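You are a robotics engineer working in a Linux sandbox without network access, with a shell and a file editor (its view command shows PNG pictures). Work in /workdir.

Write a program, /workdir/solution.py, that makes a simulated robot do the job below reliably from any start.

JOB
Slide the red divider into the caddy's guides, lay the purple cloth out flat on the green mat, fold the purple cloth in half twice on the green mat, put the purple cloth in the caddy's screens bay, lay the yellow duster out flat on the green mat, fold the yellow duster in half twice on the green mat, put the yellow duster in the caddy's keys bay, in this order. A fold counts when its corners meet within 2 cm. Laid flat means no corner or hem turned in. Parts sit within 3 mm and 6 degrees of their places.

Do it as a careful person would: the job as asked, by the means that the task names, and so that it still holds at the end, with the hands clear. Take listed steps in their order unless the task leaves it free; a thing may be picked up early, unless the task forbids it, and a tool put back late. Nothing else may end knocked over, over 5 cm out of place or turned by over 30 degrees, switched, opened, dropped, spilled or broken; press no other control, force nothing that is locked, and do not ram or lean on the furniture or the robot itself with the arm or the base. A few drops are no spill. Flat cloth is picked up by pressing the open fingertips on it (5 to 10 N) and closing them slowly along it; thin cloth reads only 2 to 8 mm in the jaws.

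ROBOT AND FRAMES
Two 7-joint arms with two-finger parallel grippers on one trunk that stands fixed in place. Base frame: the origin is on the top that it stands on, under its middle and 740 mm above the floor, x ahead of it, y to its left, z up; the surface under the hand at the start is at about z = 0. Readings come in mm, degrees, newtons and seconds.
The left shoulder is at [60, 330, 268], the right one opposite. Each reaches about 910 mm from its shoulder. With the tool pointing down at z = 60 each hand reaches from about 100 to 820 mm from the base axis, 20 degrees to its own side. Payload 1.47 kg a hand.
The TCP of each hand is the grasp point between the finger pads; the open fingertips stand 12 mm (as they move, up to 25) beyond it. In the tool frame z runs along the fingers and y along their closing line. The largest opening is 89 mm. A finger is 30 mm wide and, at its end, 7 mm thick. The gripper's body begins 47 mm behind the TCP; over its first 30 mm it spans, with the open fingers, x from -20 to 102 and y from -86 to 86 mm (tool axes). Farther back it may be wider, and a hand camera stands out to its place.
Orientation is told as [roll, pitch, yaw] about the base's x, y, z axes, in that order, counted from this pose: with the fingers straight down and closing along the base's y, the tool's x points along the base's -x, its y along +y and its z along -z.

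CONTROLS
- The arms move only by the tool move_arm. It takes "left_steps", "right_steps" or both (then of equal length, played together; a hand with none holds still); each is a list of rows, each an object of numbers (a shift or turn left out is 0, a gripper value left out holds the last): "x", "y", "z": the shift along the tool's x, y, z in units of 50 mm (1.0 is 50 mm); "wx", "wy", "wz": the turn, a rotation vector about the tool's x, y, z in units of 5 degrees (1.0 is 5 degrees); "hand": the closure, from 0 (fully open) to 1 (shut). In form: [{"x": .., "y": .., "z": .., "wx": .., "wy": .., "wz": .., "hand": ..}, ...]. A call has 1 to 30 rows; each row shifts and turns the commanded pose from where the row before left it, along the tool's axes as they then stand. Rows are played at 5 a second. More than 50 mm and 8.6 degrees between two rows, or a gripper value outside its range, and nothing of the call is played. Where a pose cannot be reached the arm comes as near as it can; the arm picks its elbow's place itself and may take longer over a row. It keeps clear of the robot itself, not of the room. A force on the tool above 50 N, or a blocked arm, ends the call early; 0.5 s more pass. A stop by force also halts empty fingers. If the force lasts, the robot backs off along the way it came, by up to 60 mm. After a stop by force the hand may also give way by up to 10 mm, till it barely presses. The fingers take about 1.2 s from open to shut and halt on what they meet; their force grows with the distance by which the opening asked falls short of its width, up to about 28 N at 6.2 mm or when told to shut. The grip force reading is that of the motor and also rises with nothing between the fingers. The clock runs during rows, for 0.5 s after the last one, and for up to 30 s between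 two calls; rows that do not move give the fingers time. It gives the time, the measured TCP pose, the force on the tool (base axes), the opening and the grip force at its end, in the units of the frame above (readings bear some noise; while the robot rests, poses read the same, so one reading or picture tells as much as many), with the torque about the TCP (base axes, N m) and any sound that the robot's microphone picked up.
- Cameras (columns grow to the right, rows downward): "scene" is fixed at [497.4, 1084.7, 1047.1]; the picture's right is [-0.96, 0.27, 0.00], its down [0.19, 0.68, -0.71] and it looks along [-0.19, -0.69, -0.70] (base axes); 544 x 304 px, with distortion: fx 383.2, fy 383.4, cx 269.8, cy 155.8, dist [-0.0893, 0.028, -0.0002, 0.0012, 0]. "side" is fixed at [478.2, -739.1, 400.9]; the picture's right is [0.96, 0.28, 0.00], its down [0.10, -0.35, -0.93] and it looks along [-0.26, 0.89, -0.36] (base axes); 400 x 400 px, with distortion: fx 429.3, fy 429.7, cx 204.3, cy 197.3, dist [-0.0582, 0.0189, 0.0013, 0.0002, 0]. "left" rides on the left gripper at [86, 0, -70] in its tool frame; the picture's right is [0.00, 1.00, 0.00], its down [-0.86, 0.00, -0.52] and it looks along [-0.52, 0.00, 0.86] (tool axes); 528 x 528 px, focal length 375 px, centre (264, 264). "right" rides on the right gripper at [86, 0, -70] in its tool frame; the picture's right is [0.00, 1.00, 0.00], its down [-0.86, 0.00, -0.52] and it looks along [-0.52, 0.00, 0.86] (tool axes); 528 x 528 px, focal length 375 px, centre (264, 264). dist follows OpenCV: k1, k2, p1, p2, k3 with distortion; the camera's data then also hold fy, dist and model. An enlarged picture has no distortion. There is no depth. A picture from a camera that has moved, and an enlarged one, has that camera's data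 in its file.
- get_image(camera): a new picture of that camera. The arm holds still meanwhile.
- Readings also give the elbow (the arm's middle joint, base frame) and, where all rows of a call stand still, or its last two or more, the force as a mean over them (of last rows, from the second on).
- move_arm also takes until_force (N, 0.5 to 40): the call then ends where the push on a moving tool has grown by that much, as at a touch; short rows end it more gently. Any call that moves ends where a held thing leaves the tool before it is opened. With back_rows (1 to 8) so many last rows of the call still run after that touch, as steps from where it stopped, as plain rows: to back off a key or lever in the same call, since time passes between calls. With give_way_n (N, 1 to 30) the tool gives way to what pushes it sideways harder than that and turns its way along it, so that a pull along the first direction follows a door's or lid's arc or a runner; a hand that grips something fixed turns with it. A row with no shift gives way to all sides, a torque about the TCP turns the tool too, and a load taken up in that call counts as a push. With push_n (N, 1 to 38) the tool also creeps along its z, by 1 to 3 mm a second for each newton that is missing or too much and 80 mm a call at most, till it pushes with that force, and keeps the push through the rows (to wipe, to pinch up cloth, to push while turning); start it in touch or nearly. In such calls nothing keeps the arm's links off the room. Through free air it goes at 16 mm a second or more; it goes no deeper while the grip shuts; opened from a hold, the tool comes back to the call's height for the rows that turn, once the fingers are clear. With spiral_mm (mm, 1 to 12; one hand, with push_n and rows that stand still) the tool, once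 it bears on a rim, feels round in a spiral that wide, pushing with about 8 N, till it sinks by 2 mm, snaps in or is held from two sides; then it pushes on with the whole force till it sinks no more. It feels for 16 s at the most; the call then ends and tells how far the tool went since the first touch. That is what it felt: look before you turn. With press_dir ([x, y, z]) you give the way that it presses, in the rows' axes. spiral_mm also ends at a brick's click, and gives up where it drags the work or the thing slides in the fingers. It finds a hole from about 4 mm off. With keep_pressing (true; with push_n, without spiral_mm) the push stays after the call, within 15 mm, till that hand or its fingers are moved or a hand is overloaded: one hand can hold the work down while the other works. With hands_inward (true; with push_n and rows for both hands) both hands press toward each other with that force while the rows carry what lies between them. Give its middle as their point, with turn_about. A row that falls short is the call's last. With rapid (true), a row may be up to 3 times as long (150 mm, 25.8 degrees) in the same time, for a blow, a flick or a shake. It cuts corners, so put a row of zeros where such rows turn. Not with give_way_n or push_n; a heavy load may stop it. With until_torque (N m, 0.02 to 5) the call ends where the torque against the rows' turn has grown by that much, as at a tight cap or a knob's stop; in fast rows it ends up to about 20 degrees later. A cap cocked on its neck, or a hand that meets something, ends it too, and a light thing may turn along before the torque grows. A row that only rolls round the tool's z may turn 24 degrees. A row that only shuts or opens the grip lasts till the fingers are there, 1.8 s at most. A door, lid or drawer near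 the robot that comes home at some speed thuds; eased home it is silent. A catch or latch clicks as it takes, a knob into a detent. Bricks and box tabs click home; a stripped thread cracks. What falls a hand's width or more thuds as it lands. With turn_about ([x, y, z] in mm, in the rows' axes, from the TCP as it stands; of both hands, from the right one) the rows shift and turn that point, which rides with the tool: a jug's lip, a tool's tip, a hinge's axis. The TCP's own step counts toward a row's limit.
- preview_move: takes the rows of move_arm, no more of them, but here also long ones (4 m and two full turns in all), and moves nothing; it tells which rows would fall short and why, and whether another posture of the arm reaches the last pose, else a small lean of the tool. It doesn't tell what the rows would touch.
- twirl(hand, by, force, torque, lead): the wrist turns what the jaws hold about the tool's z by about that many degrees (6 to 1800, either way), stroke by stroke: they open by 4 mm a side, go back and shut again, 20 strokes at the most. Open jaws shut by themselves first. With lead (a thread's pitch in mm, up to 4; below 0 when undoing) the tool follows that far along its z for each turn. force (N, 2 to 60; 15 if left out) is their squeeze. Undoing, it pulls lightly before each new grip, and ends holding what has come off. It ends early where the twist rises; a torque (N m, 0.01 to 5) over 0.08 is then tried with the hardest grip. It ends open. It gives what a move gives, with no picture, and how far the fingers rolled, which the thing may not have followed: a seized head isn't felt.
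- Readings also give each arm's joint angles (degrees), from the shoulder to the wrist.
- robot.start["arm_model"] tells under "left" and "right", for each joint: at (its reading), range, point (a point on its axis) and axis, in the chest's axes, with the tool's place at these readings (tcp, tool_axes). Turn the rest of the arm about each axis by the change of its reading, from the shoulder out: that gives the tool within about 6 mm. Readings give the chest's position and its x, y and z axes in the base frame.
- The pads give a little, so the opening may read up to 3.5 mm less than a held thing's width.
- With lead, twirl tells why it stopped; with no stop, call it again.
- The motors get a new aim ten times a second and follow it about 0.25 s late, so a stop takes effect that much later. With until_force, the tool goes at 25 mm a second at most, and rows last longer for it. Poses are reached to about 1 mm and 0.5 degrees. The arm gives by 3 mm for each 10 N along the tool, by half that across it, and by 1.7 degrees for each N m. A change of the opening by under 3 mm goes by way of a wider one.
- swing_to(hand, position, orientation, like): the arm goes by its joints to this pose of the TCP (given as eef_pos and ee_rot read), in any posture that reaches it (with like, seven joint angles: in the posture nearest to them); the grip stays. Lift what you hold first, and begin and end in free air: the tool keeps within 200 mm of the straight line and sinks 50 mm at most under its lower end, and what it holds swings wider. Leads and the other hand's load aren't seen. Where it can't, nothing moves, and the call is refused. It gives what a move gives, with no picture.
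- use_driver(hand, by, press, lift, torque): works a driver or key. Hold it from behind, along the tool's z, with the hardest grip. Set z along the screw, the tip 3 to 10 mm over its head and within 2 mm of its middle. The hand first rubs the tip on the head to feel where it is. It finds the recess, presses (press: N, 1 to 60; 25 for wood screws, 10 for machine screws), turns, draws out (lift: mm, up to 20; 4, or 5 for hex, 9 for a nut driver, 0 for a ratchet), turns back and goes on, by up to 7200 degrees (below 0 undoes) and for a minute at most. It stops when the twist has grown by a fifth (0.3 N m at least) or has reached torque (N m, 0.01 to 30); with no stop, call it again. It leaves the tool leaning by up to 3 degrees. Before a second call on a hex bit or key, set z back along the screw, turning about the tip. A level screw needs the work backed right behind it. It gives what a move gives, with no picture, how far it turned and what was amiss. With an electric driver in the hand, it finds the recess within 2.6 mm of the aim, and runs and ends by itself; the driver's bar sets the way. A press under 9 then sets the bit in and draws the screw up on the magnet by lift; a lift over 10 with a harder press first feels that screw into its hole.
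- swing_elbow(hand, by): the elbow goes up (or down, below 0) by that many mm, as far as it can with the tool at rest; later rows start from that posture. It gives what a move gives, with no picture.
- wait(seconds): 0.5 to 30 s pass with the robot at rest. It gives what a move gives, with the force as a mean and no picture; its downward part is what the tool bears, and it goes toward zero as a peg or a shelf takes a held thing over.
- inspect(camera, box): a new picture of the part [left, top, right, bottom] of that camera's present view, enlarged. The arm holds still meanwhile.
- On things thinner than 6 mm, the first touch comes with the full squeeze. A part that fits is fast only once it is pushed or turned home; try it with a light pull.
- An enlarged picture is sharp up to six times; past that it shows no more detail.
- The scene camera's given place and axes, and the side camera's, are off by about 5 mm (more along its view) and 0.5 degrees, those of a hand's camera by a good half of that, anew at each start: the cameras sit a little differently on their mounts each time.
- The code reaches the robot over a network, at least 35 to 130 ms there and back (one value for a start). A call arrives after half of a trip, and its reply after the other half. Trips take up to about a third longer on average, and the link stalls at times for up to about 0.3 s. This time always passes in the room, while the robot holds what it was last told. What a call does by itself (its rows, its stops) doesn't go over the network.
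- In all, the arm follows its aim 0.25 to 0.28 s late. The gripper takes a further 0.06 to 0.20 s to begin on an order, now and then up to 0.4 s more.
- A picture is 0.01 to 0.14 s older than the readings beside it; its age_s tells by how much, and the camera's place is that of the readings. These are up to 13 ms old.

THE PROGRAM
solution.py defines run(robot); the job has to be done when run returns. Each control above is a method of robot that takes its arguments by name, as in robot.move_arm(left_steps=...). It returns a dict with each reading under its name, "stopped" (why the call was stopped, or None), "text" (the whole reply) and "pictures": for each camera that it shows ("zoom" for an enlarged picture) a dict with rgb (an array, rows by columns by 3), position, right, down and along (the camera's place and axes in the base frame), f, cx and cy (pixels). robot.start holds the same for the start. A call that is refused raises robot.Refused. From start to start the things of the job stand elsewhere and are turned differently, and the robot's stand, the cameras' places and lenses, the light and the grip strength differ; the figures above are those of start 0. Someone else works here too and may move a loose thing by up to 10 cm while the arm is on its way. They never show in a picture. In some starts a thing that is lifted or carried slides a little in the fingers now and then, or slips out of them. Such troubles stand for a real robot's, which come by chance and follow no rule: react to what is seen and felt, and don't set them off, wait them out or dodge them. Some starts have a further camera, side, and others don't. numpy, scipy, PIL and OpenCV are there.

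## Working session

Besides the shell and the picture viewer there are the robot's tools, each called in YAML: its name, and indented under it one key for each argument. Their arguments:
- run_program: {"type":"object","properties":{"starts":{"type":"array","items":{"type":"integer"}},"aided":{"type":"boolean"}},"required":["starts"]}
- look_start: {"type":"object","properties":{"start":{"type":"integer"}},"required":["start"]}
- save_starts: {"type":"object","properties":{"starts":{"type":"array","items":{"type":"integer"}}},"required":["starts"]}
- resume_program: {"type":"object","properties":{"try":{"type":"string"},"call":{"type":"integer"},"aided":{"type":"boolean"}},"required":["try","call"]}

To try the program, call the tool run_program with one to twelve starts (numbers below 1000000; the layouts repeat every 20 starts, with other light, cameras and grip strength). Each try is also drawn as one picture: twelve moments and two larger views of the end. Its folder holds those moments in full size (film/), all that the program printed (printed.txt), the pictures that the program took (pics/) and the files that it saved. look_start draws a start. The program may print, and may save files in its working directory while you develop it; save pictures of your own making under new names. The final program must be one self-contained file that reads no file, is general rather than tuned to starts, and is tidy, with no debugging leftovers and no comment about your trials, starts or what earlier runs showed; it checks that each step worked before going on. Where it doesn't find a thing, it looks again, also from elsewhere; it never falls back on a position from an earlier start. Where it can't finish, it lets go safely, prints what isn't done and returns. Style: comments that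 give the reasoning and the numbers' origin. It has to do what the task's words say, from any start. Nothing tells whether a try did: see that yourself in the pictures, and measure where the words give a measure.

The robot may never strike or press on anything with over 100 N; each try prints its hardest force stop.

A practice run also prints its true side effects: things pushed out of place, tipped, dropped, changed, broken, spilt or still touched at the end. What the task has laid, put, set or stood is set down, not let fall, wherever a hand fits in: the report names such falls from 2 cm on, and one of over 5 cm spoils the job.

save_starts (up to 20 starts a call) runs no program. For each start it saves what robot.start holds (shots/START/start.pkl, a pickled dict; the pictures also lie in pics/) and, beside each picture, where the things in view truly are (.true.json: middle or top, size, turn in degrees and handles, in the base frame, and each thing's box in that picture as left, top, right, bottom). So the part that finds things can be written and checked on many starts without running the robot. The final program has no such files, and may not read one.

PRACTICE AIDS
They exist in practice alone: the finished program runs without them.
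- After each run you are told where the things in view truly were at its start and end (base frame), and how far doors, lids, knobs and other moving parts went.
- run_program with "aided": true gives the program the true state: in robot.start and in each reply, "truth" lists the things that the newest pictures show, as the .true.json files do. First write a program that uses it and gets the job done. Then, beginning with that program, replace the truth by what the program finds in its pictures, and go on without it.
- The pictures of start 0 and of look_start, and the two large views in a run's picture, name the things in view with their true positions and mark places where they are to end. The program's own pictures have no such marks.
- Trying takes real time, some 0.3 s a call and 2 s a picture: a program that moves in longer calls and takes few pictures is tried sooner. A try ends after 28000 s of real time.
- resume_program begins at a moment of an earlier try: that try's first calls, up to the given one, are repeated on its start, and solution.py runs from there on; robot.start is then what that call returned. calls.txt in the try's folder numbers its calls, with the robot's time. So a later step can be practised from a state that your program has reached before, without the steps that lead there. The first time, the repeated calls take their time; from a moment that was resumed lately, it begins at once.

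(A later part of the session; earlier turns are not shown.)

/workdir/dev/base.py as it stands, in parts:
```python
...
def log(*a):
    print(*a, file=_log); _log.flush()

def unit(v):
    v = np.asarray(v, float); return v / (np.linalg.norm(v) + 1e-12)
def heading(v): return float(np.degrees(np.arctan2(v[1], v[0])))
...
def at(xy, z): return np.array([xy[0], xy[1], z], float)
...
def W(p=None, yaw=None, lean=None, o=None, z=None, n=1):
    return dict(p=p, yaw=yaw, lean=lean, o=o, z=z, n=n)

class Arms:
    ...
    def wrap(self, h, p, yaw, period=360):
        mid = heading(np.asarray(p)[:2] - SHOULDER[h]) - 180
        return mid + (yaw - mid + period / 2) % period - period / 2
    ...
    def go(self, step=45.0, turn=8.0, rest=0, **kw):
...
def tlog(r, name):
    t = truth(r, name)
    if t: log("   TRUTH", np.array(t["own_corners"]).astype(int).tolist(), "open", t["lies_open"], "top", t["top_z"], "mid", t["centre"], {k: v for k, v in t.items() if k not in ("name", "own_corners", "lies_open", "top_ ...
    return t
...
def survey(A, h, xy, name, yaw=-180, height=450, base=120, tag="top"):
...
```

View /workdir/tmp/m.png

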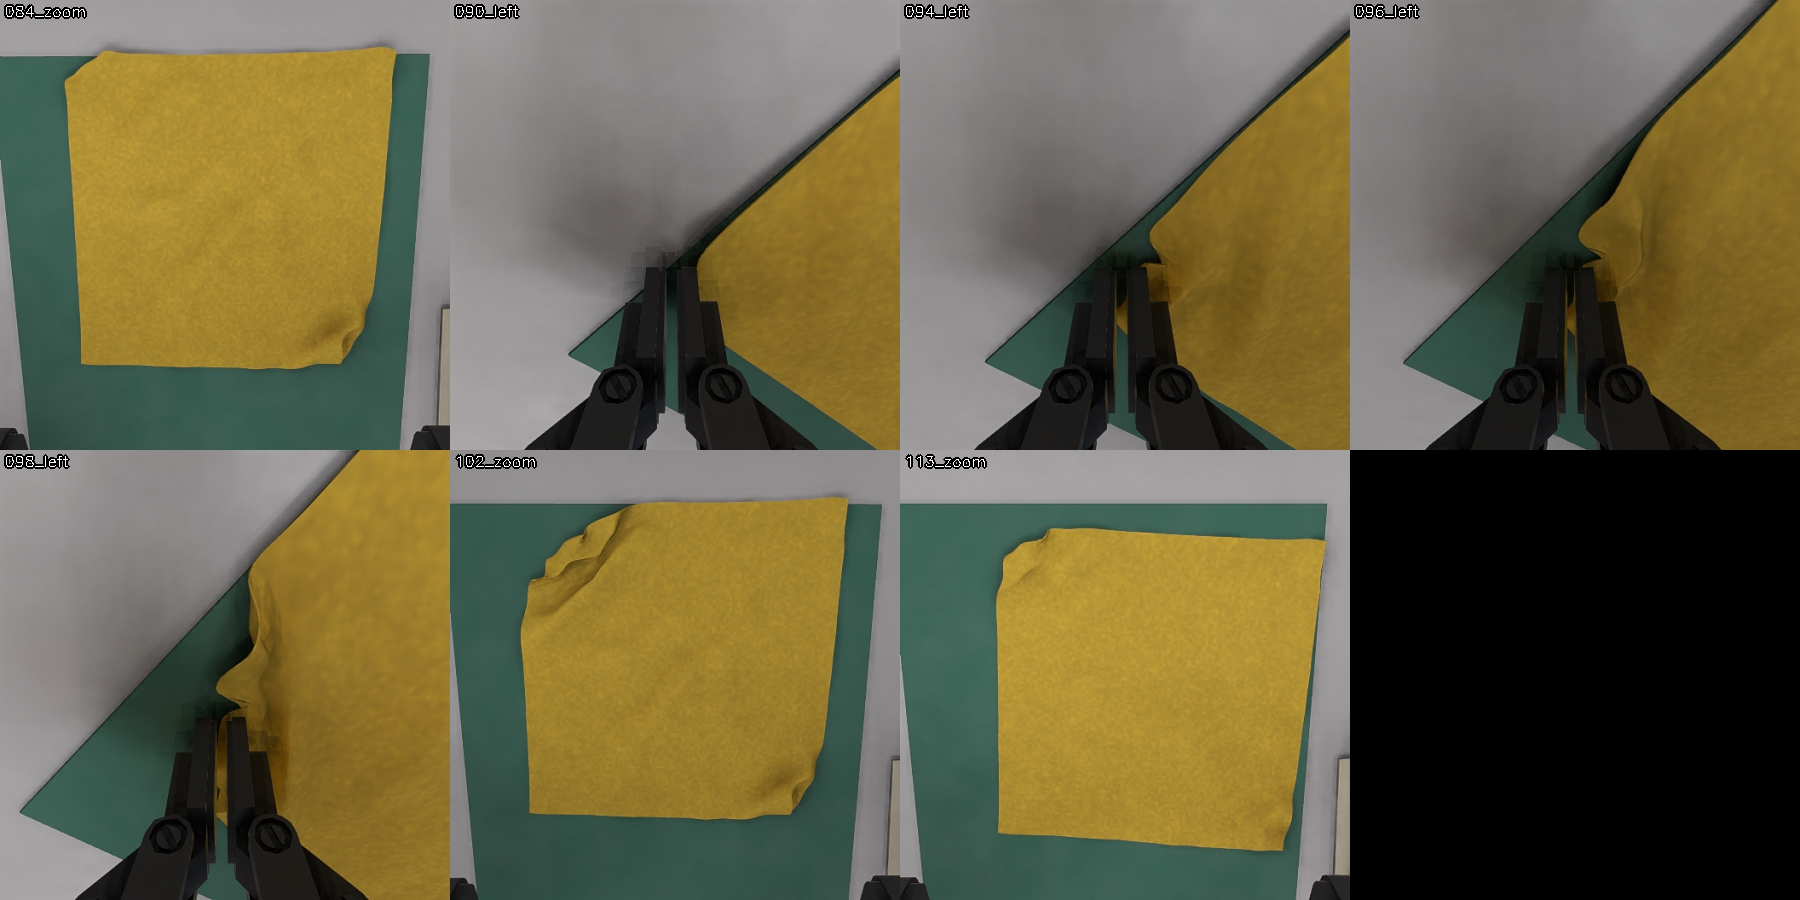

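```bash
cd /workdir && ls . dev runs && cat dev/base.py && cat dev/e5.py
```

```text
.:
dev
pics
runs
shots
solution.py
start0
tmp

dev:
base.py
corners.py
e1.py
e2.py
e3.py
e4.py
e5.py
e6.py
last.sh
mont.py
view.py

runs:
002_start0
003_start2
004_start0
004_start10
004_start11
004_start2
005_start0
005_start10
005_start11
005_start12
005_start2
005_start6
005_start7
005_start8
006_start0
006_start1
006_start11
006_start12
006_start13
006_start2
006_start3
006_start5
006_start6
006_start7
006_start8
006_start9
007_start13
008_start13
import time, pickle
import numpy as np
import cv2
from scipy.spatial.transform import Rotation as Rot

DOWN = np.diag([-1.0, 1.0, -1.0])
HANDS = ("left", "right")
SHOULDER = {"left": np.array([60.0, 330.0]), "right": np.array([60.0, -330.0])}
TIP = 25.0
np.set_printoptions(precision=1, suppress=True, linewidth=200)
_log = open("log.txt", "w")
def log(*a):
    print(*a, file=_log); _log.flush()

def unit(v):
    v = np.asarray(v, float); return v / (np.linalg.norm(v) + 1e-12)
def heading(v): return float(np.degrees(np.arctan2(v[1], v[0])))
def toward(a): return np.array([np.cos(np.radians(a)), np.sin(np.radians(a))])
def perp(v): return np.array([-v[1], v[0]])
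def at(xy, z): return np.array([xy[0], xy[1], z], float)
def closure(mm): return float(np.clip(1 - mm / 89.0, 0, 1))

def axes(q):
    """q = x, y, z, yaw, leanx, leany: lean = the way that the wrist stands off the TCP, degrees."""
    return Rot.from_rotvec([-q[5], q[4], 0], degrees=True).as_matrix() @ Rot.from_euler("z", q[3], degrees=True).as_matrix() @ DOWN

def W(p=None, yaw=None, lean=None, o=None, z=None, n=1):
    return dict(p=p, yaw=yaw, lean=lean, o=o, z=z, n=n)

class Arms:
    def __init__(self, robot):
        self.robot = robot
        self.last = robot.start
        self.q = {}
        for h in HANDS: self.sync(h)
    def measured(self, h):
        r = self.last
        p = np.array(r[h + "_eef_pos"], float)
        R = Rot.from_euler("xyz", r[h + "_ee_rot"], degrees=True).as_matrix()
        up = R[:, 2]; lean = unit(up[:2]) * np.degrees(np.arccos(np.clip(up[2], -1, 1)))
        yaw = heading((Rot.from_rotvec([lean[1], -lean[0], 0], degrees=True).as_matrix() @ R)[:, 0])
        return np.array([*p, self.wrap(h, p, yaw), *lean])
    def wrap(self, h, p, yaw, period=360):
        mid = heading(np.asarray(p)[:2] - SHOULDER[h]) - 180
        return mid + (yaw - mid + period / 2) % period - period / 2
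    def sync(self, h): self.q[h] = self.measured(h)
    def can(self, **paths):
        rows, _ = self.rows(paths, 400, 60)
        r = self.robot.preview_move(**{h + "_steps": v[:30] for h, v in rows.items()})
        ok = "fall short" not in r["text"]
        if not ok: log("   preview", len(next(iter(rows.values()))), r["text"][:330].replace("\n", " | "))
        return ok
    def rows(self, paths, step, turn):
        paths = {h: ([p] if isinstance(p, dict) else p) for h, p in paths.items()}
        cur = {h: self.q[h].copy() for h in paths}
        rows = {h: [] for h in paths}
        for k in range(max(len(p) for p in paths.values())):
            n = 1; leg = {}
            for h, p in paths.items():
                w = p[k] if k < len(p) else W()
                q = cur[h].copy()
                if w["p"] is not None: q[:len(w["p"])] = w["p"]
                if w["z"] is not None: q[2] = w["z"]
                if w["yaw"] is not None: q[3] = w["yaw"]
                if w["lean"] is not None: q[4:] = w["lean"]
                d = q - cur[h]
                n = max(n, w["n"], int(np.ceil(np.linalg.norm(d[:3]) / step)), int(np.ceil(np.linalg.norm(d[3:]) / turn)))
                leg[h] = (q, w["o"])
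            for h, (q, g) in leg.items():
                for i in range(n):
                    a, b = cur[h] + (q - cur[h]) * i / n, cur[h] + (q - cur[h]) * (i + 1) / n
                    Ra = axes(a)
                    row = dict(zip(("x", "y", "z", "wx", "wy", "wz"), map(float, [*(Ra.T @ (b - a)[:3] / 50), *(Rot.from_matrix(Ra.T @ axes(b)).as_rotvec(degrees=True) / 5)])))
                    if g is not None: row["hand"] = closure(g)
                    rows[h].append(row)
                cur[h] = q
        return rows, cur
    def go(self, step=45.0, turn=8.0, rest=0, **kw):
        rows, cur = self.rows({h: kw.pop(h) for h in HANDS if h in kw}, step, turn)
        for h in rows: rows[h] += [{"x": 0.0}] * rest
        n = len(next(iter(rows.values())))
        for i in range(0, n, 30):
            t0 = time.time()
            r = self.last = self.robot.move_arm(**{h + "_steps": rows[h][i:i + 30] for h in rows}, **kw)
            log("move", min(30, n - i), "t=%.1f real=%.1f" % (r["t"], time.time() - t0), *["%s %s e%s F%s o%s" % (h[0], self.measured(h), self.measured(h)[:3] - cur[h][:3], r.get(h + "_mean force", r[h + "_contact_force"]), r[h + "_opening"]) for h in rows], (r["stopped"] or "")[:110], *[(k, v) for k, v in r.items() if "short" in k or "sound" in k or "heard" in k])
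            if r["stopped"]: break
        self.q.update(cur)
        for h in rows:
            m = self.measured(h)
            if r["stopped"] or np.linalg.norm(m[:3] - cur[h][:3]) > 10: self.sync(h)
            elif "push_n" in kw: self.q[h][2] = m[2]
        return r

_n = [0]
def keep(r, tag=""):
    pickle.dump(r, open("k%03d_%s.pkl" % (_n[0], tag), "wb")); _n[0] += 1
    return r
def truth(r, name):
    for x in r.get("truth") or []:
        if x["name"] == name: return x
def tlog(r, name):
    t = truth(r, name)
    if t: log("   TRUTH", np.array(t["own_corners"]).astype(int).tolist(), "open", t["lies_open"], "top", t["top_z"], "mid", t["centre"], {k: v for k, v in t.items() if k not in ("name", "own_corners", "lies_open", "top_z", "centre", "corners")})
    return t
def proj(pic, P):
    d = np.asarray(P, float) - pic["position"]
    z = d @ pic["along"]
    return np.stack([pic["cx"] + pic["f"] * (d @ pic["right"]) / z, pic["cy"] + pic["f"] * (d @ pic["down"]) / z], -1), z
def peek(robot, cam, P, size, name=None, cams={}):
    if cam not in cams:
        cams[cam] = robot.start["pictures"].get(cam) or robot.get_image(camera=cam)["pictures"][cam]
    pic = cams[cam]
    uv, z = proj(pic, P); h = size / 2 * pic["f"] / z
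    H, Wd = pic["rgb"].shape[:2]
    u = np.clip(uv[0], h, Wd - h); v = np.clip(uv[1], h, H - h)
    r = robot.inspect(camera=cam, box=[int(max(0,u - h)), int(max(0,v - h)), int(min(Wd,u + h)), int(min(H,v + h))])
    if name: return tlog(r, name)
LAYOUT = [[342.8, 519.5],[428.2, 476.9],[342.8, 509.7],[392.3, 506.8],[375.0, 519.6],[385.7, 511.6],[422.2, 481.9],[372.7, 483.8],[454.0, 471.3],[418.1, 439.2],[309.3, 476.6],[396.0, 482.5],[354.7, 452.3],[372.1, 516.8],[299.9, 387.1],[368.6, 491.9],[364.2, 527.2],[388.9, 509.4],[394.5, 505.0],[387.1, 510.8]]
def layout(robot):
    return int(np.argmin(np.linalg.norm(np.array(LAYOUT) - robot.start["left_eef_pos"][:2], axis=1)))

def eye(cam, yaw, pitch=19.0):
    """Waypoint that puts the hand's camera at cam."""
    lean = toward(yaw) * pitch
    return W(np.asarray(cam, float) - axes([0, 0, 0, yaw, *lean]) @ [86, 0, -70], yaw, lean, 89)

def survey(A, h, xy, name, yaw=-180, height=450, base=120, tag="top"):
    out = []
    side = perp(toward(yaw))
    sg = 1 if (A.q[h][:2] - xy) @ side > 0 else -1
    for s in ((sg, -sg) if base else (0,)):
        A.go(**{h: eye(at(xy + side * s * base / 2, height), yaw)}, rest=1)
        out.append(A.robot.get_image(camera=h))
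        if base:
            u = proj(out[-1]["pictures"][h], at(xy, 0))[0][0]
            out.append(A.robot.inspect(camera=h, box=[int(u - 180), 0, int(u + 180), 360]))
    keep(out, tag); A.seen = out
    return tlog(out[-1], name)

def pinch(A, spots, opening=36, force=6, floor=2.0, rows=6):
    """spots: hand -> (xy, yaw[, slide])"""
    A.go(**{h: [W(at(s[0], max(80, min(A.q[h][2], 130))), s[1], (0, 0), opening), W(z=floor + TIP + 10, n=3), W(z=floor + TIP + 4, n=2)] for h, s in spots.items()})
    A.go(**{h: [W(n=2)] + [W(s[0] + (s[2] if len(s) > 2 else 0) * f, o=opening * (1 - f)) for f in np.linspace(0, 1, rows + 1)[1:]] for h, s in spots.items()}, push_n=force, rest=1)
    return {h: A.last[h + "_opening"] for h in spots}

def pic_of(r): return list(r["pictures"].values())[0]
def on_plane(pic, uv, z):
    uv = np.asarray(uv, float)
    d = pic["along"] + ((uv[..., :1] - pic["cx"]) * pic["right"] + (uv[..., 1:] - pic["cy"]) * pic["down"]) / pic["f"]
    return (pic["position"] + d * (z - pic["position"][2]) / d[..., 2:])[..., :2]
def colour(rgb, name):
    f = cv2.GaussianBlur(rgb.astype(np.float32), (0, 0), 0.7); R, G, B = f[..., 0], f[..., 1], f[..., 2]; S = R + G + B + 20
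    if name.startswith("purple"): return ((B - G) / S > 0.06) & ((R - G) / S > -0.03)
    return ((G - B) / S > 0.14) & (R > G * 0.93) & (R < 1.6 * G)
def outline(pic, name, z=4):
    m = cv2.morphologyEx(colour(pic["rgb"], name).astype(np.uint8), cv2.MORPH_CLOSE, np.ones((3, 3)))
    c = max(cv2.findContours(m, cv2.RETR_EXTERNAL, cv2.CHAIN_APPROX_NONE)[0], key=cv2.contourArea)[:, 0]
    P = on_plane(pic, c + 0.5, z)
    if cv2.contourArea(P.astype(np.float32), True) < 0: P = P[::-1]
    from scipy.ndimage import gaussian_filter1d
    P = gaussian_filter1d(P, 1.0, axis=0, mode="wrap"); P = np.vstack([P, P[:1]])
    s = np.r_[0, np.cumsum(np.linalg.norm(np.diff(P, axis=0), axis=1))]; t = np.arange(0, s[-1], 1.0)
    return np.c_[np.interp(t, s, P[:, 0]), np.interp(t, s, P[:, 1])]
def vertices(P):
    def ang(k):
        a, b = P - np.roll(P, k, 0), np.roll(P, -k, 0) - P
        return np.degrees(np.arctan2(a[:, 0] * b[:, 1] - a[:, 1] * b[:, 0], (a * b).sum(1)))
    from scipy.ndimage import maximum_filter1d
    a = (ang(8) + ang(20)) / 2; out = []
    for i in np.flatnonzero((a == maximum_filter1d(a, 31, mode="wrap")) & (a > 35)):
        n = unit(perp(unit(P[i] - P[i - 30]) + unit(P[(i + 30) % len(P)] - P[i])))
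        out.append(dict(p=P[i], n=n, a=a[i]))
    return out
import itertools
L = 240.0
def clamp(A, spots, P):
    """spots: hand -> (vertex, yaw); with retries"""
    todo = dict(spots)
    for k in range(3):
        din = P["din"] + 10 * k; o = din + P["out"]
        res = pinch(A, {h: (v["p"] + v["n"] * (din - o / 2), yaw, v["n"] * o / 2 * P["slide"]) for h, (v, yaw) in todo.items()}, o, P["F"], rows=P["rows"], floor=P.get("floor", 2))
        log("PINCH", k, res)
        for h in res: A.robot.get_image(camera=h)
        todo = {h: s for h, s in todo.items() if not 0.7 < res[h] < 15}
        if not todo: return True
        A.go(**{h: W(z=60) for h in todo})
    return False
def lay_curve(n):
    return [(x * n / 240, z * n / 240) for x, z in [(-30, 250), (50, 215), (100, 178), (160, 118), (208, 55), (228, 15)]]
def single(A, v, P, N, h="left"):
    yaw = A.wrap(h, v["p"], heading(v["n"]) + 90, 180)
    if not clamp(A, {h: (v, yaw)}, P): return
    d = np.array([0, -1.0]); o = np.array([340, 345.0])
    y2 = yaw + (heading(-d) - heading(v["n"]) + 180) % 360 - 180
    y2 = np.clip(y2, -340, -60)
    A.go(**{h: [W(at(v["p"] + v["n"] * 60, 250)), W(at(o, 390), y2)]}, step=40)
    if P["shake"]:
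        A.go(**{h: [W(z=450), W(), W(z=370), W()] * 3}, step=140, rapid=True)
    peek(A.robot, "side", at(o, 220), 500, N)
    A.go(**{h: [W(at(o + d * x, z + TIP + 2)) for x, z in lay_curve(300)]}, step=30)
    A.go(**{h: [W(o=40), W(z=100)]})
def double(A, va, vb, body, P, N):
    plans = []
    for vl, vr in ((va, vb), (vb, va)):
        ch = unit(vl["p"] - vr["p"]); th = (heading(ch) + 80) % 360 - 80
        if not -10 < th < 210: continue
        fwd = -np.sign((body - vr["p"]) @ -perp(ch))          # +1: drag towards +x
        for fl, fr in itertools.product((0, 180), (0, 180)):
            yaw = {"left": A.wrap("left", vl["p"], heading(vl["n"]) + 90 + fl), "right": A.wrap("right", vr["p"], heading(vr["n"]) + 90 + fr)}
            end = {h: yaw[h] + 90 - th for h in HANDS}
            cost = abs(th - 100)
            for h, v, s in (("left", vl, 1), ("right", vr, -1)):
                cost += 60 * (toward(yaw[h]) @ ch * s) + 2 * max(0, abs(yaw[h] - heading(v["p"] - SHOULDER[h]) + 180) - 140)
                lo, hi = (-340, -50) if h == "left" else (-270, 20)
                cost += 2 * abs(end[h] - np.clip(end[h], lo, hi)); end[h] = np.clip(end[h], lo, hi)
            plans.append((cost, {"left": vl, "right": vr}, yaw, end, fwd, th))
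    for cost, V, yaw, end, fwd, th in sorted(plans, key=lambda p: p[0]):
        if A.can(**{h: [W(at(V[h]["p"] + V[h]["n"] * 20, 130), yaw[h], (0, 0)), W(z=28)] for h in HANDS}): break
    else:
        log("NOPLAN"); return None
    log("PLAN", cost, V, yaw, end, fwd, th)
    if not clamp(A, {h: (V[h], yaw[h]) for h in HANDS}, P):
        A.go(**{h: [W(o=40), W(z=100)] for h in HANDS}); return 0, fwd
    S = {"left": 1, "right": -1}
    mid = (A.q["left"][:2] + A.q["right"][:2]) / 2; gap = np.linalg.norm(A.q["left"][:2] - A.q["right"][:2])
    d = np.array([fwd, 0.0]); home = np.array([355, 175.0]); o = home - d * 120; top = o - d * 30
    def pair(m, th, gap, z, f=1): return {h: W(at(m + S[h] * toward(th) * gap / 2, z), yaw[h] + f * (end[h] - yaw[h])) for h in HANDS}
    def run(ps, **kw): return A.go(**{h: [p[h] for p in ps] for h in HANDS}, **kw)
    run([pair(mid, th, gap, 100, 0)] + [pair(mid + (home - mid) * f, th + (90 - th) * f, gap, 100 + 220 * min(1, 1.5 * f), f) for f in (.25, .5, .75, 1)], step=35, rest=1)
    run([pair(home, 90, 330, 320)], until_force=P["T"], step=3)
    gap = np.linalg.norm(A.q["left"][:2] - A.q["right"][:2]); log("GAP", gap)
    peek(A.robot, "scene", at(home, 200), 450, N)
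    gap -= 4
    if P["shake"]:
        run([pair(home, 90, gap - 10, z) for z in [380, 380, 300, 300] * 2], step=140, rapid=True)
    n = 235 if gap < 245 else 185
    o = home - d * n / 2
    run([pair(o + d * x, 90, gap, z + TIP + 2) for x, z in lay_curve(n)], step=30)
    A.go(**{h: [W(o=40), W(z=100)] for h in HANDS})
    return gap, fwd
def run(robot):
    A = Arms(robot); k = STARTS.index(layout(robot)); T0=time.time()
    N = ("purple cloth", "yellow duster")[k % 2]
    P = dict(din=38, out=8, F=7, rows=(6, 12)[k // 2 % 2], slide=(0, 1, -0.5)[k // 4], shake=k // 2 % 2, T=3); log(N, P)
    c = np.array(truth(robot.start, N)["centre"][:2])
    A.go(right=W([330, -120, 200], -150), left=eye(at(c, 350), -90))
    survey(A, "left", c, N, -90, 350, 100, "heap")
    O = outline(pic_of(A.seen[-1]), N); vs = sorted(vertices(O), key=lambda v: -v["a"] - 0.3 * np.linalg.norm(v["p"] - O.mean(0)))
    log(vs[:4])
    single(A, vs[k // 4], dict(P, floor=0), N)
    last = None
    for it in range(5):
        if A.q["right"][1] > -100: A.go(right=W([330, -120, 200], -150))
        t = survey(A, "left", np.array([350, 190]), N)
        if t["lies_open"] > 0.95 or it == 4: break
        O = outline(pic_of(A.seen[-1]), N); vs = vertices(O)
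        far = lambda d: max(vs, key=lambda v: v["p"] @ d)
        if last is None or not last[0]:
            a, b = max(itertools.combinations(vs, 2), key=lambda ab: np.linalg.norm(ab[0]["p"] - ab[1]["p"]))
        elif last[0] > 235:
            a = far([-last[1], 0]); b = max((far([0, 1]), far([0, -1])), key=lambda v: np.linalg.norm(v["p"] - a["p"]))
        else:
            a, b = far([-last[1], 1]), far([-last[1], -1])
            if np.linalg.norm(a["p"] - b["p"]) < 140:
                a = far([-last[1], 0]); b = max(vs, key=lambda v: np.linalg.norm(v["p"] - a["p"]))
        last = double(A, a, b, O.mean(0), P, N)
        if last is None:
            single(A, max((a, b), key=lambda v: np.linalg.norm(v["p"] - SHOULDER["left"])), P, N)
    log("REAL", time.time()-T0)
STARTS = [0,1,2,3,5,6,7,8,9,11,12,13]
```

View /workdir/start0/pics/000_scene.png

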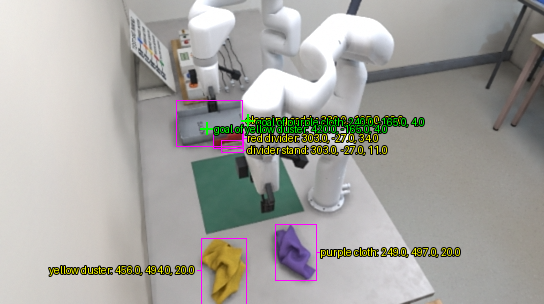

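```bash
cd /workdir && ls runs/002_start0 runs/002_start0/pics runs/006_start13 | head -120; cat dev/view.py dev/corners.py dev/mont.py; cat dev/e1.py; cat shots/0/pics/*left*.true.json | head -120
```

```text
runs/002_start0:
calls.txt
film
film.png
k000_purple.pkl
k001_purplez.pkl
k002_caddy.pkl
k003_yellow.pkl
k004_yellowz.pkl
k005_caddy.pkl
k006_caddy.pkl
k007_side.pkl
pics
printed.txt
solution.py

runs/002_start0/pics:
000_left.json
000_left.png
000_right.json
000_right.png
000_scene.json
000_scene.png
000_side.json
000_side.png
002_left.json
002_left.png
003_zoom.json
003_zoom.png
004_right.json
004_right.png
006_left.json
006_left.png
007_zoom.json
007_zoom.png
008_right.json
008_right.png
011_right.json
011_right.png
012_zoom.json
012_zoom.png

runs/006_start13:
calls.txt
film
film.png
k000_heap.pkl
k001_top.pkl
k002_top.pkl
k003_top.pkl
log.txt
pics
printed.txt
solution.py
import sys, pickle, glob, numpy as np, cv2, os
sys.path.insert(0,'/workdir/dev')
from mont import mont
def proj(pic, P):
    d = np.asarray(P, float) - pic["position"]
    z = d @ pic["along"]
    return np.stack([pic["cx"] + pic["f"] * (d @ pic["right"]) / z, pic["cy"] + pic["f"] * (d @ pic["down"]) / z], -1)
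def pic(r): return list(r["pictures"].values())[0]
def ortho(p, c=(330,190), half=210, s=1.0, z=3):
    n=int(2*half*s); u=(np.arange(n)+.5)/s-half
    Y,X=np.meshgrid(c[1]-u,c[0]-u)
    uv=proj(p,np.dstack([X,Y,np.full_like(X,z)])).astype(np.float32)-.5
    return cv2.remap(np.ascontiguousarray(p["rgb"][:,:,::-1]),uv[...,0],uv[...,1],cv2.INTER_LINEAR)
def marks(im,r,c=(330,190),half=210,s=1.0):
    for t in r.get("truth") or []:
        if "own_corners" in t:
            for i,k in enumerate(t["own_corners"]):
                u,v=int((c[1]-k[1]+half)*s),int((c[0]-k[0]+half)*s)
                cv2.circle(im,(u,v),2,(0,0,255),-1); cv2.putText(im,"%d:%d"%(i,k[2]),(u+4,v),0,0.35,(255,255,255),1)
    return im
if __name__=="__main__":
    cols=int(sys.argv[1]); s=float(sys.argv[2]); ims=[];L=[]
    for f in sys.argv[3:]:
        rs=pickle.load(open(f,'rb')); r=rs[-1] if isinstance(rs,list) else rs
        ims.append(marks(ortho(pic(r),s=s),r,s=s)); L.append(f.split('_start')[1][:-4])
    cv2.imwrite('/workdir/tmp/m.png',mont(ims,cols,None,L))
import sys; sys.path.insert(0,'/workdir/dev')
from view import *
ims=[];L=[]
for f in sys.argv[2:]:
    r=pickle.load(open(f,'rb'))[-1]
    t=min([t for t in r['truth'] if 'own_corners' in t],key=lambda t:abs(t['centre'][1]-190))
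    for i,k in enumerate(t['own_corners']):
        ims.append(marks(cv2.convertScaleAbs(ortho(pic(r),k,45,2.6),alpha=1.3),r,k,45,2.6)); L.append(f.split('_start')[1][:-8])
cv2.imwrite('/workdir/tmp/m.png',mont(ims,int(sys.argv[1]),None,L))
import sys, cv2, numpy as np, os
def mont(ims, cols, size=None, labels=None):
    out=[]
    h=size or max(i.shape[0] for i in ims)
    ims=[cv2.resize(i,(int(i.shape[1]*h/i.shape[0]),h),interpolation=cv2.INTER_AREA if h<i.shape[0] else cv2.INTER_CUBIC) for i in ims]
    w=max(i.shape[1] for i in ims)
    for k,i in enumerate(ims):
        if i.ndim==2: i=cv2.cvtColor(i,cv2.COLOR_GRAY2BGR)
        c=np.zeros((h,w,3),np.uint8); c[:,:i.shape[1]]=i
        if labels: cv2.putText(c,labels[k],(4,16),0,0.5,(0,0,0),3); cv2.putText(c,labels[k],(4,16),0,0.5,(255,255,255),1)
        out.append(c)
    while len(out)%cols: out.append(np.zeros((h,w,3),np.uint8))
    return np.vstack([np.hstack(out[i:i+cols]) for i in range(0,len(out),cols)])
if __name__=="__main__":
    o,cols,size=sys.argv[1],int(sys.argv[2]),int(sys.argv[3])
    fs=sys.argv[4:]
    cv2.imwrite(o,mont([cv2.imread(f) for f in fs],cols,size,[os.path.basename(f)[:-4] for f in fs]))
def run(robot):
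    import os
    print(os.getcwd())
    A = Arms(robot)
    print(robot.start.get("truth"))
    r = A.go(left=([330, 497, 220], ori(0, 25)), right=([400, -110, 260], ori(0, 25)))
    print(r["text"]); print(r.keys(), list(r["pictures"]))
    t0=time.time(); keep(robot.get_image(camera="left"), "purple"); print(time.time()-t0)
    t0=time.time(); r=keep(robot.inspect(camera="left", box=[110, 90, 420, 400]), "purplez"); print(time.time()-t0)
    print(r["text"]); print({k: (v.shape if k=="rgb" else v) for k,v in r["pictures"]["zoom"].items()})
    keep(robot.get_image(camera="right"), "caddy")
    A.go(left=([510, 497, 220], ori(0, 20)), right=([380, -110, 140], ori(0, 15)))
    keep(robot.get_image(camera="left"), "yellow")
    keep(robot.inspect(camera="left", box=[90, 70, 440, 420]), "yellowz")
    keep(robot.get_image(camera="right"), "caddy")
    r=A.go(right=([330, -130, 150], ori(90, 10)))
    print(r["text"])
    keep(robot.get_image(camera="right"), "caddy")
    keep(robot.inspect(camera="side", box=[150, 200, 290, 340]), "side")
{"time_s": 0.0, "things": [{"name": "red divider", "centre": [303.0, -27.0, 34.0], "size": [172.0, 12.0, 58.0], "yaw": -1.0, "tilt": 0, "foot_top_z": [5.0, 63.0]}, {"name": "purple cloth", "centre": [249.0, 497.0, 20.0], "corners": [[193.0, 580.0, 1.0], [224.0, 420.0, 24.0], [275.0, 422.0, 5.0], [233.0, 602.0, 3.0]], "top_z": 54.0, "own_corners": [[263.0, 506.0, 1.0], [242.0, 410.0, 1.0], [243.0, 420.0, 2.0], [193.0, 580.0, 1.0]], "lies_open": 0.21, "box": [145, 0, 357, 79]}, {"name": "green mat", "top": [320.0, 190.0, 2.0], "size": [336.0, 336.0], "yaw": 90.0}, {"name": "caddy's screens bay", "top": [240.0, -165.0, 4.0], "size": [172.0, 168.0], "yaw": -90.0}, {"name": "yellow duster", "centre": [456.0, 494.0, 20.0], "corners": [[434.0,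 576.0, 3.0], [444.0, 396.0, 1.0], [508.0, 423.0, 1.0], [494.0, 608.0, 1.0]], "top_z": 60.0, "own_corners": [[497.0, 484.0, 1.0], [463.0, 382.0, 1.0], [393.0, 466.0, 38.0], [493.0, 584.0, 1.0]], "lies_open": 0.28, "box": [151, 179, 332, 278]}, {"name": "caddy's keys bay", "top": [420.0, -165.0, 4.0], "size": [172.0, 168.0], "yaw": -90.0}, {"name": "divider stand", "centre": [303.0, -27.0, 11.0], "size": [120.0, 44.0, 22.0], "yaw": -1.0, "tilt": 0, "foot_top_z": [0.0, 22.0]}, {"name": "cleaning caddy", "centre": [330.0, -165.0, 23.0], "size": [180.0, 360.0, 45.0], "yaw": -90.0, "tilt": 0, "foot_top_z": [0.0, 45.0]}]}
```

```bash
cd /workdir && python3 dev/mont.py tmp/m.png 2 528 runs/002_start0/pics/004_right.png runs/002_start0/pics/008_right.png runs/002_start0/pics/011_right.png runs/002_start0/pics/012_zoom.png; head -c 3000 runs/002_start0/printed.txt
```

```text
/workdir/runs/002_start0
[{'name': 'red divider', 'centre': [303.0, -27.0, 34.0], 'size': [172.0, 12.0, 58.0], 'yaw': -1.0, 'tilt': 0, 'foot_top_z': [5.0, 63.0]}, {'name': 'purple cloth', 'centre': [249.0, 497.0, 20.0], 'corners': [[193.0, 580.0, 1.0], [224.0, 420.0, 24.0], [275.0, 422.0, 5.0], [233.0, 602.0, 3.0]], 'top_z': 54.0, 'own_corners': [[263.0, 506.0, 1.0], [242.0, 410.0, 1.0], [243.0, 420.0, 2.0], [193.0, 580.0, 1.0]], 'lies_open': 0.21}, {'name': 'green mat', 'top': [320.0, 190.0, 2.0], 'size': [336.0, 336.0], 'yaw': 90.0}, {'name': "caddy's screens bay", 'top': [240.0, -165.0, 4.0], 'size': [172.0, 168.0], 'yaw': -90.0}, {'name': 'yellow duster', 'centre': [456.0, 494.0, 20.0], 'corners': [[434.0, 576.0, 3.0], [444.0, 396.0, 1.0], [508.0, 423.0, 1.0], [494.0, 608.0, 1.0]], 'top_z': 60.0, 'own_corners': [[497.0, 484.0, 1.0], [463.0, 382.0, 1.0], [393.0, 466.0, 38.0], [493.0, 584.0, 1.0]], 'lies_open':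 0.28}, {'name': "caddy's keys bay", 'top': [420.0, -165.0, 4.0], 'size': [172.0, 168.0], 'yaw': -90.0}, {'name': 'divider stand', 'centre': [303.0, -27.0, 11.0], 'size': [120.0, 44.0, 22.0], 'yaw': -1.0, 'tilt': 0, 'foot_top_z': [0.0, 22.0]}, {'name': 'cleaning caddy', 'centre': [330.0, -165.0, 23.0], 'size': [180.0, 360.0, 45.0], 'yaw': -90.0, 'tilt': 0, 'foot_top_z': [0.0, 45.0]}]
move 4 rows  t=1.4 real=0.8 l [333.1, 496.6, 219.5] [0.0, 25.0, 0.0] F[0.7, 0.2, 0.7] o88.9 g0.0 r [399.9, -107.6, 260.5] [0.2, 25.1, -0.1] F[0.9, -0.5, 0.6] o88.9 g0.1 
t: 1.4
left_eef_pos: [333.1, 496.6, 219.5]
left_ee_rot: [0.0, 25.0, 0.0]
left_contact_force: [0.7, 0.2, 0.7]
left_ft_torque: [0.05, 0.02, 0.01]
left_opening: 88.9
left_grip_force: 0.0
left_joint angles: [-50.2, -10.4, 24.8, 127.6, -6.6, 84.5, 155.3]
left_elbow: [73.9, 311.4, 565.8]
right_eef_pos: [399.9, -107.6, 260.5]
right_ee_rot: [0.2, 25.1, -0.1]
right_contact_force: [0.9, -0.5, 0.6]
right_ft_torque: [-0.03, -0.02, 0.01]
right_opening: 88.9
right_grip_force: 0.1
right_joint angles: [30.6, 5.0, -4.4, 104.6, 11.4, 93.0, -155.4]
right_elbow: [130.9, -295.8, 557.5]
left joints allow a turn about the tool's z of: [330.0, -20.0]
right joints allow a turn about the tool's z of: [330.0, -20.0]
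chest position: [-0.1, 0.0, 267.9]
chest axes: [[1.0, -0.0001, 0.0], [0.0001, 1.0, 0.0], [0.0, 0.0, 1.0]]
dict_keys(['stopped', 'text', 't', 'left_eef_pos', 'left_ee_rot', 'left_contact_force', 'left_ft_torque', 'left_opening', 'left_grip_force', 'left_joint angles', 'left_elbow', 'right_eef_pos', 'right_ee_rot', 'right_contact_force', 'right_ft_torque', 'right_opening', 'right_grip_force', 'right_joint angles', 'right_elbow', "left joints allow a turn about the tool's z of", "right joints allow a turn about the tool's z of", 'chest position', 'chest axes', 'truth', 'pictures']) []
0.6462154388427734
0.4801058769226074
1.70 times; it has an f, cx and cy of its own
{'position': array([284.2, 497.1, 319. ]), 'right': array([-0.    ,  1.    , -0.0025]), 'down': array([9.943e-01, 3.000e-04, 1.072e-01]), 'along'
```

View /workdir/tmp/m.png

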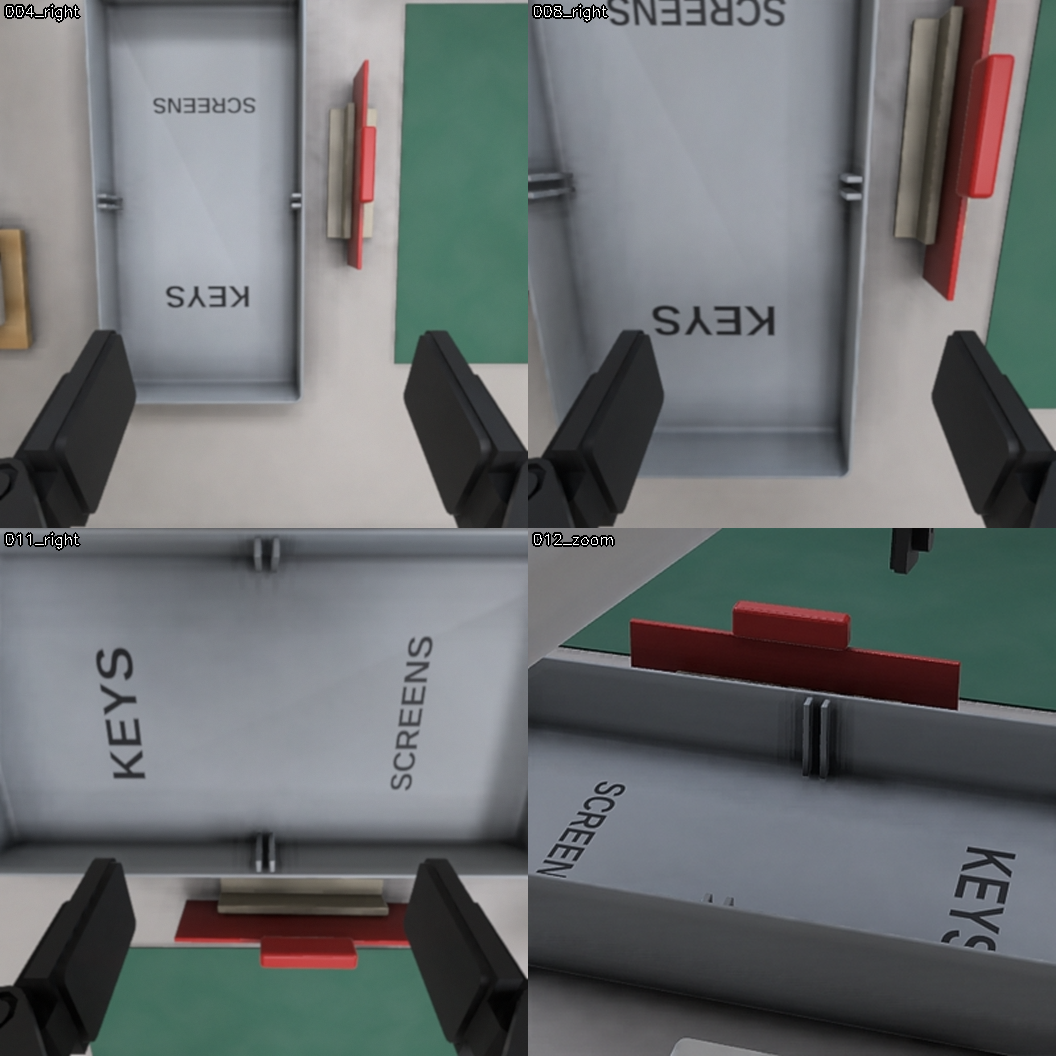

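```bash
cd /workdir && cat > dev/e7.py <<'EOF'
def tips(A, h, N):
    r = A.robot.inspect(camera=h, box=[134, 190, 394, 450]); return tlog(r, N)
def run(robot):
    A = Arms(robot); N = "purple cloth"
    t = survey(A, "left", np.array([350, 190]), N, base=0)
    C = np.array(t["own_corners"])[:, :2]; mid = C.mean(0)
    order = np.argsort(-C[:, 1])
    for j, i in enumerate(order):
        h = "left" if j < 2 else "right"
        if j == 2: A.go(left=W([330, 500, 250], -180, (0, 0)))
        C = np.array(t["own_corners"])[:, :2]
        p = C[i]; n = unit(mid - p); din = (30, 38, 24, 45)[j]; o = din + 8; sl = (-0.5, -1, 0, -0.5)[j]
        yaw = A.wrap(h, p, heading(n) + 90, 180); s = p + n * (din - o / 2)
        log("CORNER", i, p, din, sl)
        A.go(**{h: [W(at(s, 100), yaw, (0, 0), o), W(z=37, n=3), W(z=31, n=2)]})
        A.go(**{h: W(n=2)}, push_n=7); tips(A, h, N)
        for f0 in (0, 1 / 3, 2 / 3):
            A.go(**{h: [W(s + n * o / 2 * sl * f, o=o * (1 - f)) for f in f0 + np.array([1, 2, 3]) / 9]}, push_n=7); tips(A, h, N)
        q = A.q[h].copy()
        A.go(**{h: [W(at(q[:2] + n * 20, 90)), W(at(q[:2], q[2] + 2), n=3)]})
        A.go(**{h: W(o=10, n=2)}); tips(A, h, N)
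        A.go(**{h: [W(z=q[2] + 1), W(q[:2] - n * 45, n=5), W(at(q[:2], 60), o=60)]}); t = tips(A, h, N)
    A.go(right=W([330, -120, 200], -150))
    survey(A, "left", np.array([350, 190]), N)
EOF
cat dev/base.py dev/e7.py > solution.py
```

```text
(no output)
```

resume_program:
  try: "006_start12"
  call: 57
  aided: true

```text
start 12: the program ran to its end; ended at 156 s after 66 calls; force stops 1, the hardest at 50 N; side effects: none; picture: runs/009_start12/film.png
truly, at the start (base frame, mm): red divider middle [273.0, -20.0, 34.0], turned 2.0 degrees; purple cloth middle [249.0, 497.0, 20.0], its own corners [[263.0, 506.0, 1.0], [242.0, 410.0, 1.0], [243.0, 420.0, 2.0], [193.0, 580.0, 1.0]], 21% lying open; green mat top [320.0, 190.0, 2.0], turned 90.0 degrees; caddy's screens bay top [240.0, -165.0, 4.0], turned -90.0 degrees; yellow duster middle [456.0, 494.0, 20.0], its own corners [[497.0, 484.0, 1.0], [463.0, 382.0, 1.0], [393.0, 466.0, 38.0], [493.0, 584.0, 1.0]], 28% lying open; caddy's keys bay top [420.0, -165.0, 4.0], turned -90.0 degrees; divider stand middle [273.0, -20.0, 11.0], turned 2.0 degrees; cleaning caddy middle [330.0, -165.0, 23.0], turned -90.0 degrees
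truly, at the end (base frame, mm): red divider middle [275.0, -34.0, 34.0], turned 3.0 degrees; purple cloth middle [377.0, 182.0, 5.0], its own corners [[263.0, 312.0, 17.0], [500.0, 285.0, 16.0], [481.0, 47.0, 5.0], [250.0, 88.0, 21.0]], 92% lying open; green mat top [320.0, 190.0, 2.0], turned 90.0 degrees; caddy's screens bay top [240.0, -165.0, 4.0], turned -90.0 degrees; yellow duster middle [456.0, 494.0, 20.0], its own corners [[497.0, 484.0, 1.0], [463.0, 382.0, 1.0], [393.0, 466.0, 38.0], [493.0, 584.0, 1.0]], 28% lying open; caddy's keys bay top [420.0, -165.0, 4.0], turned -90.0 degrees; cleaning caddy middle [330.0, -165.0, 23.0], turned -90.0 degrees; divider stand middle [274.0, -31.0, 11.0], turned 3.0 degrees; lead plug middle [260.0, -408.0, 7.0], turned 0.0 degrees; lead plug middle [296.0, -428.0, 7.0], turned 0.0 degrees; lead plug middle [188.0, -398.0, 7.0], turned 0.0 degrees; lead plug middle [224.0, -448.0, 7.0], turned 0.0 degrees; lead plug middle [152.0, -458.0, 7.0], turned 0.0 degrees
```

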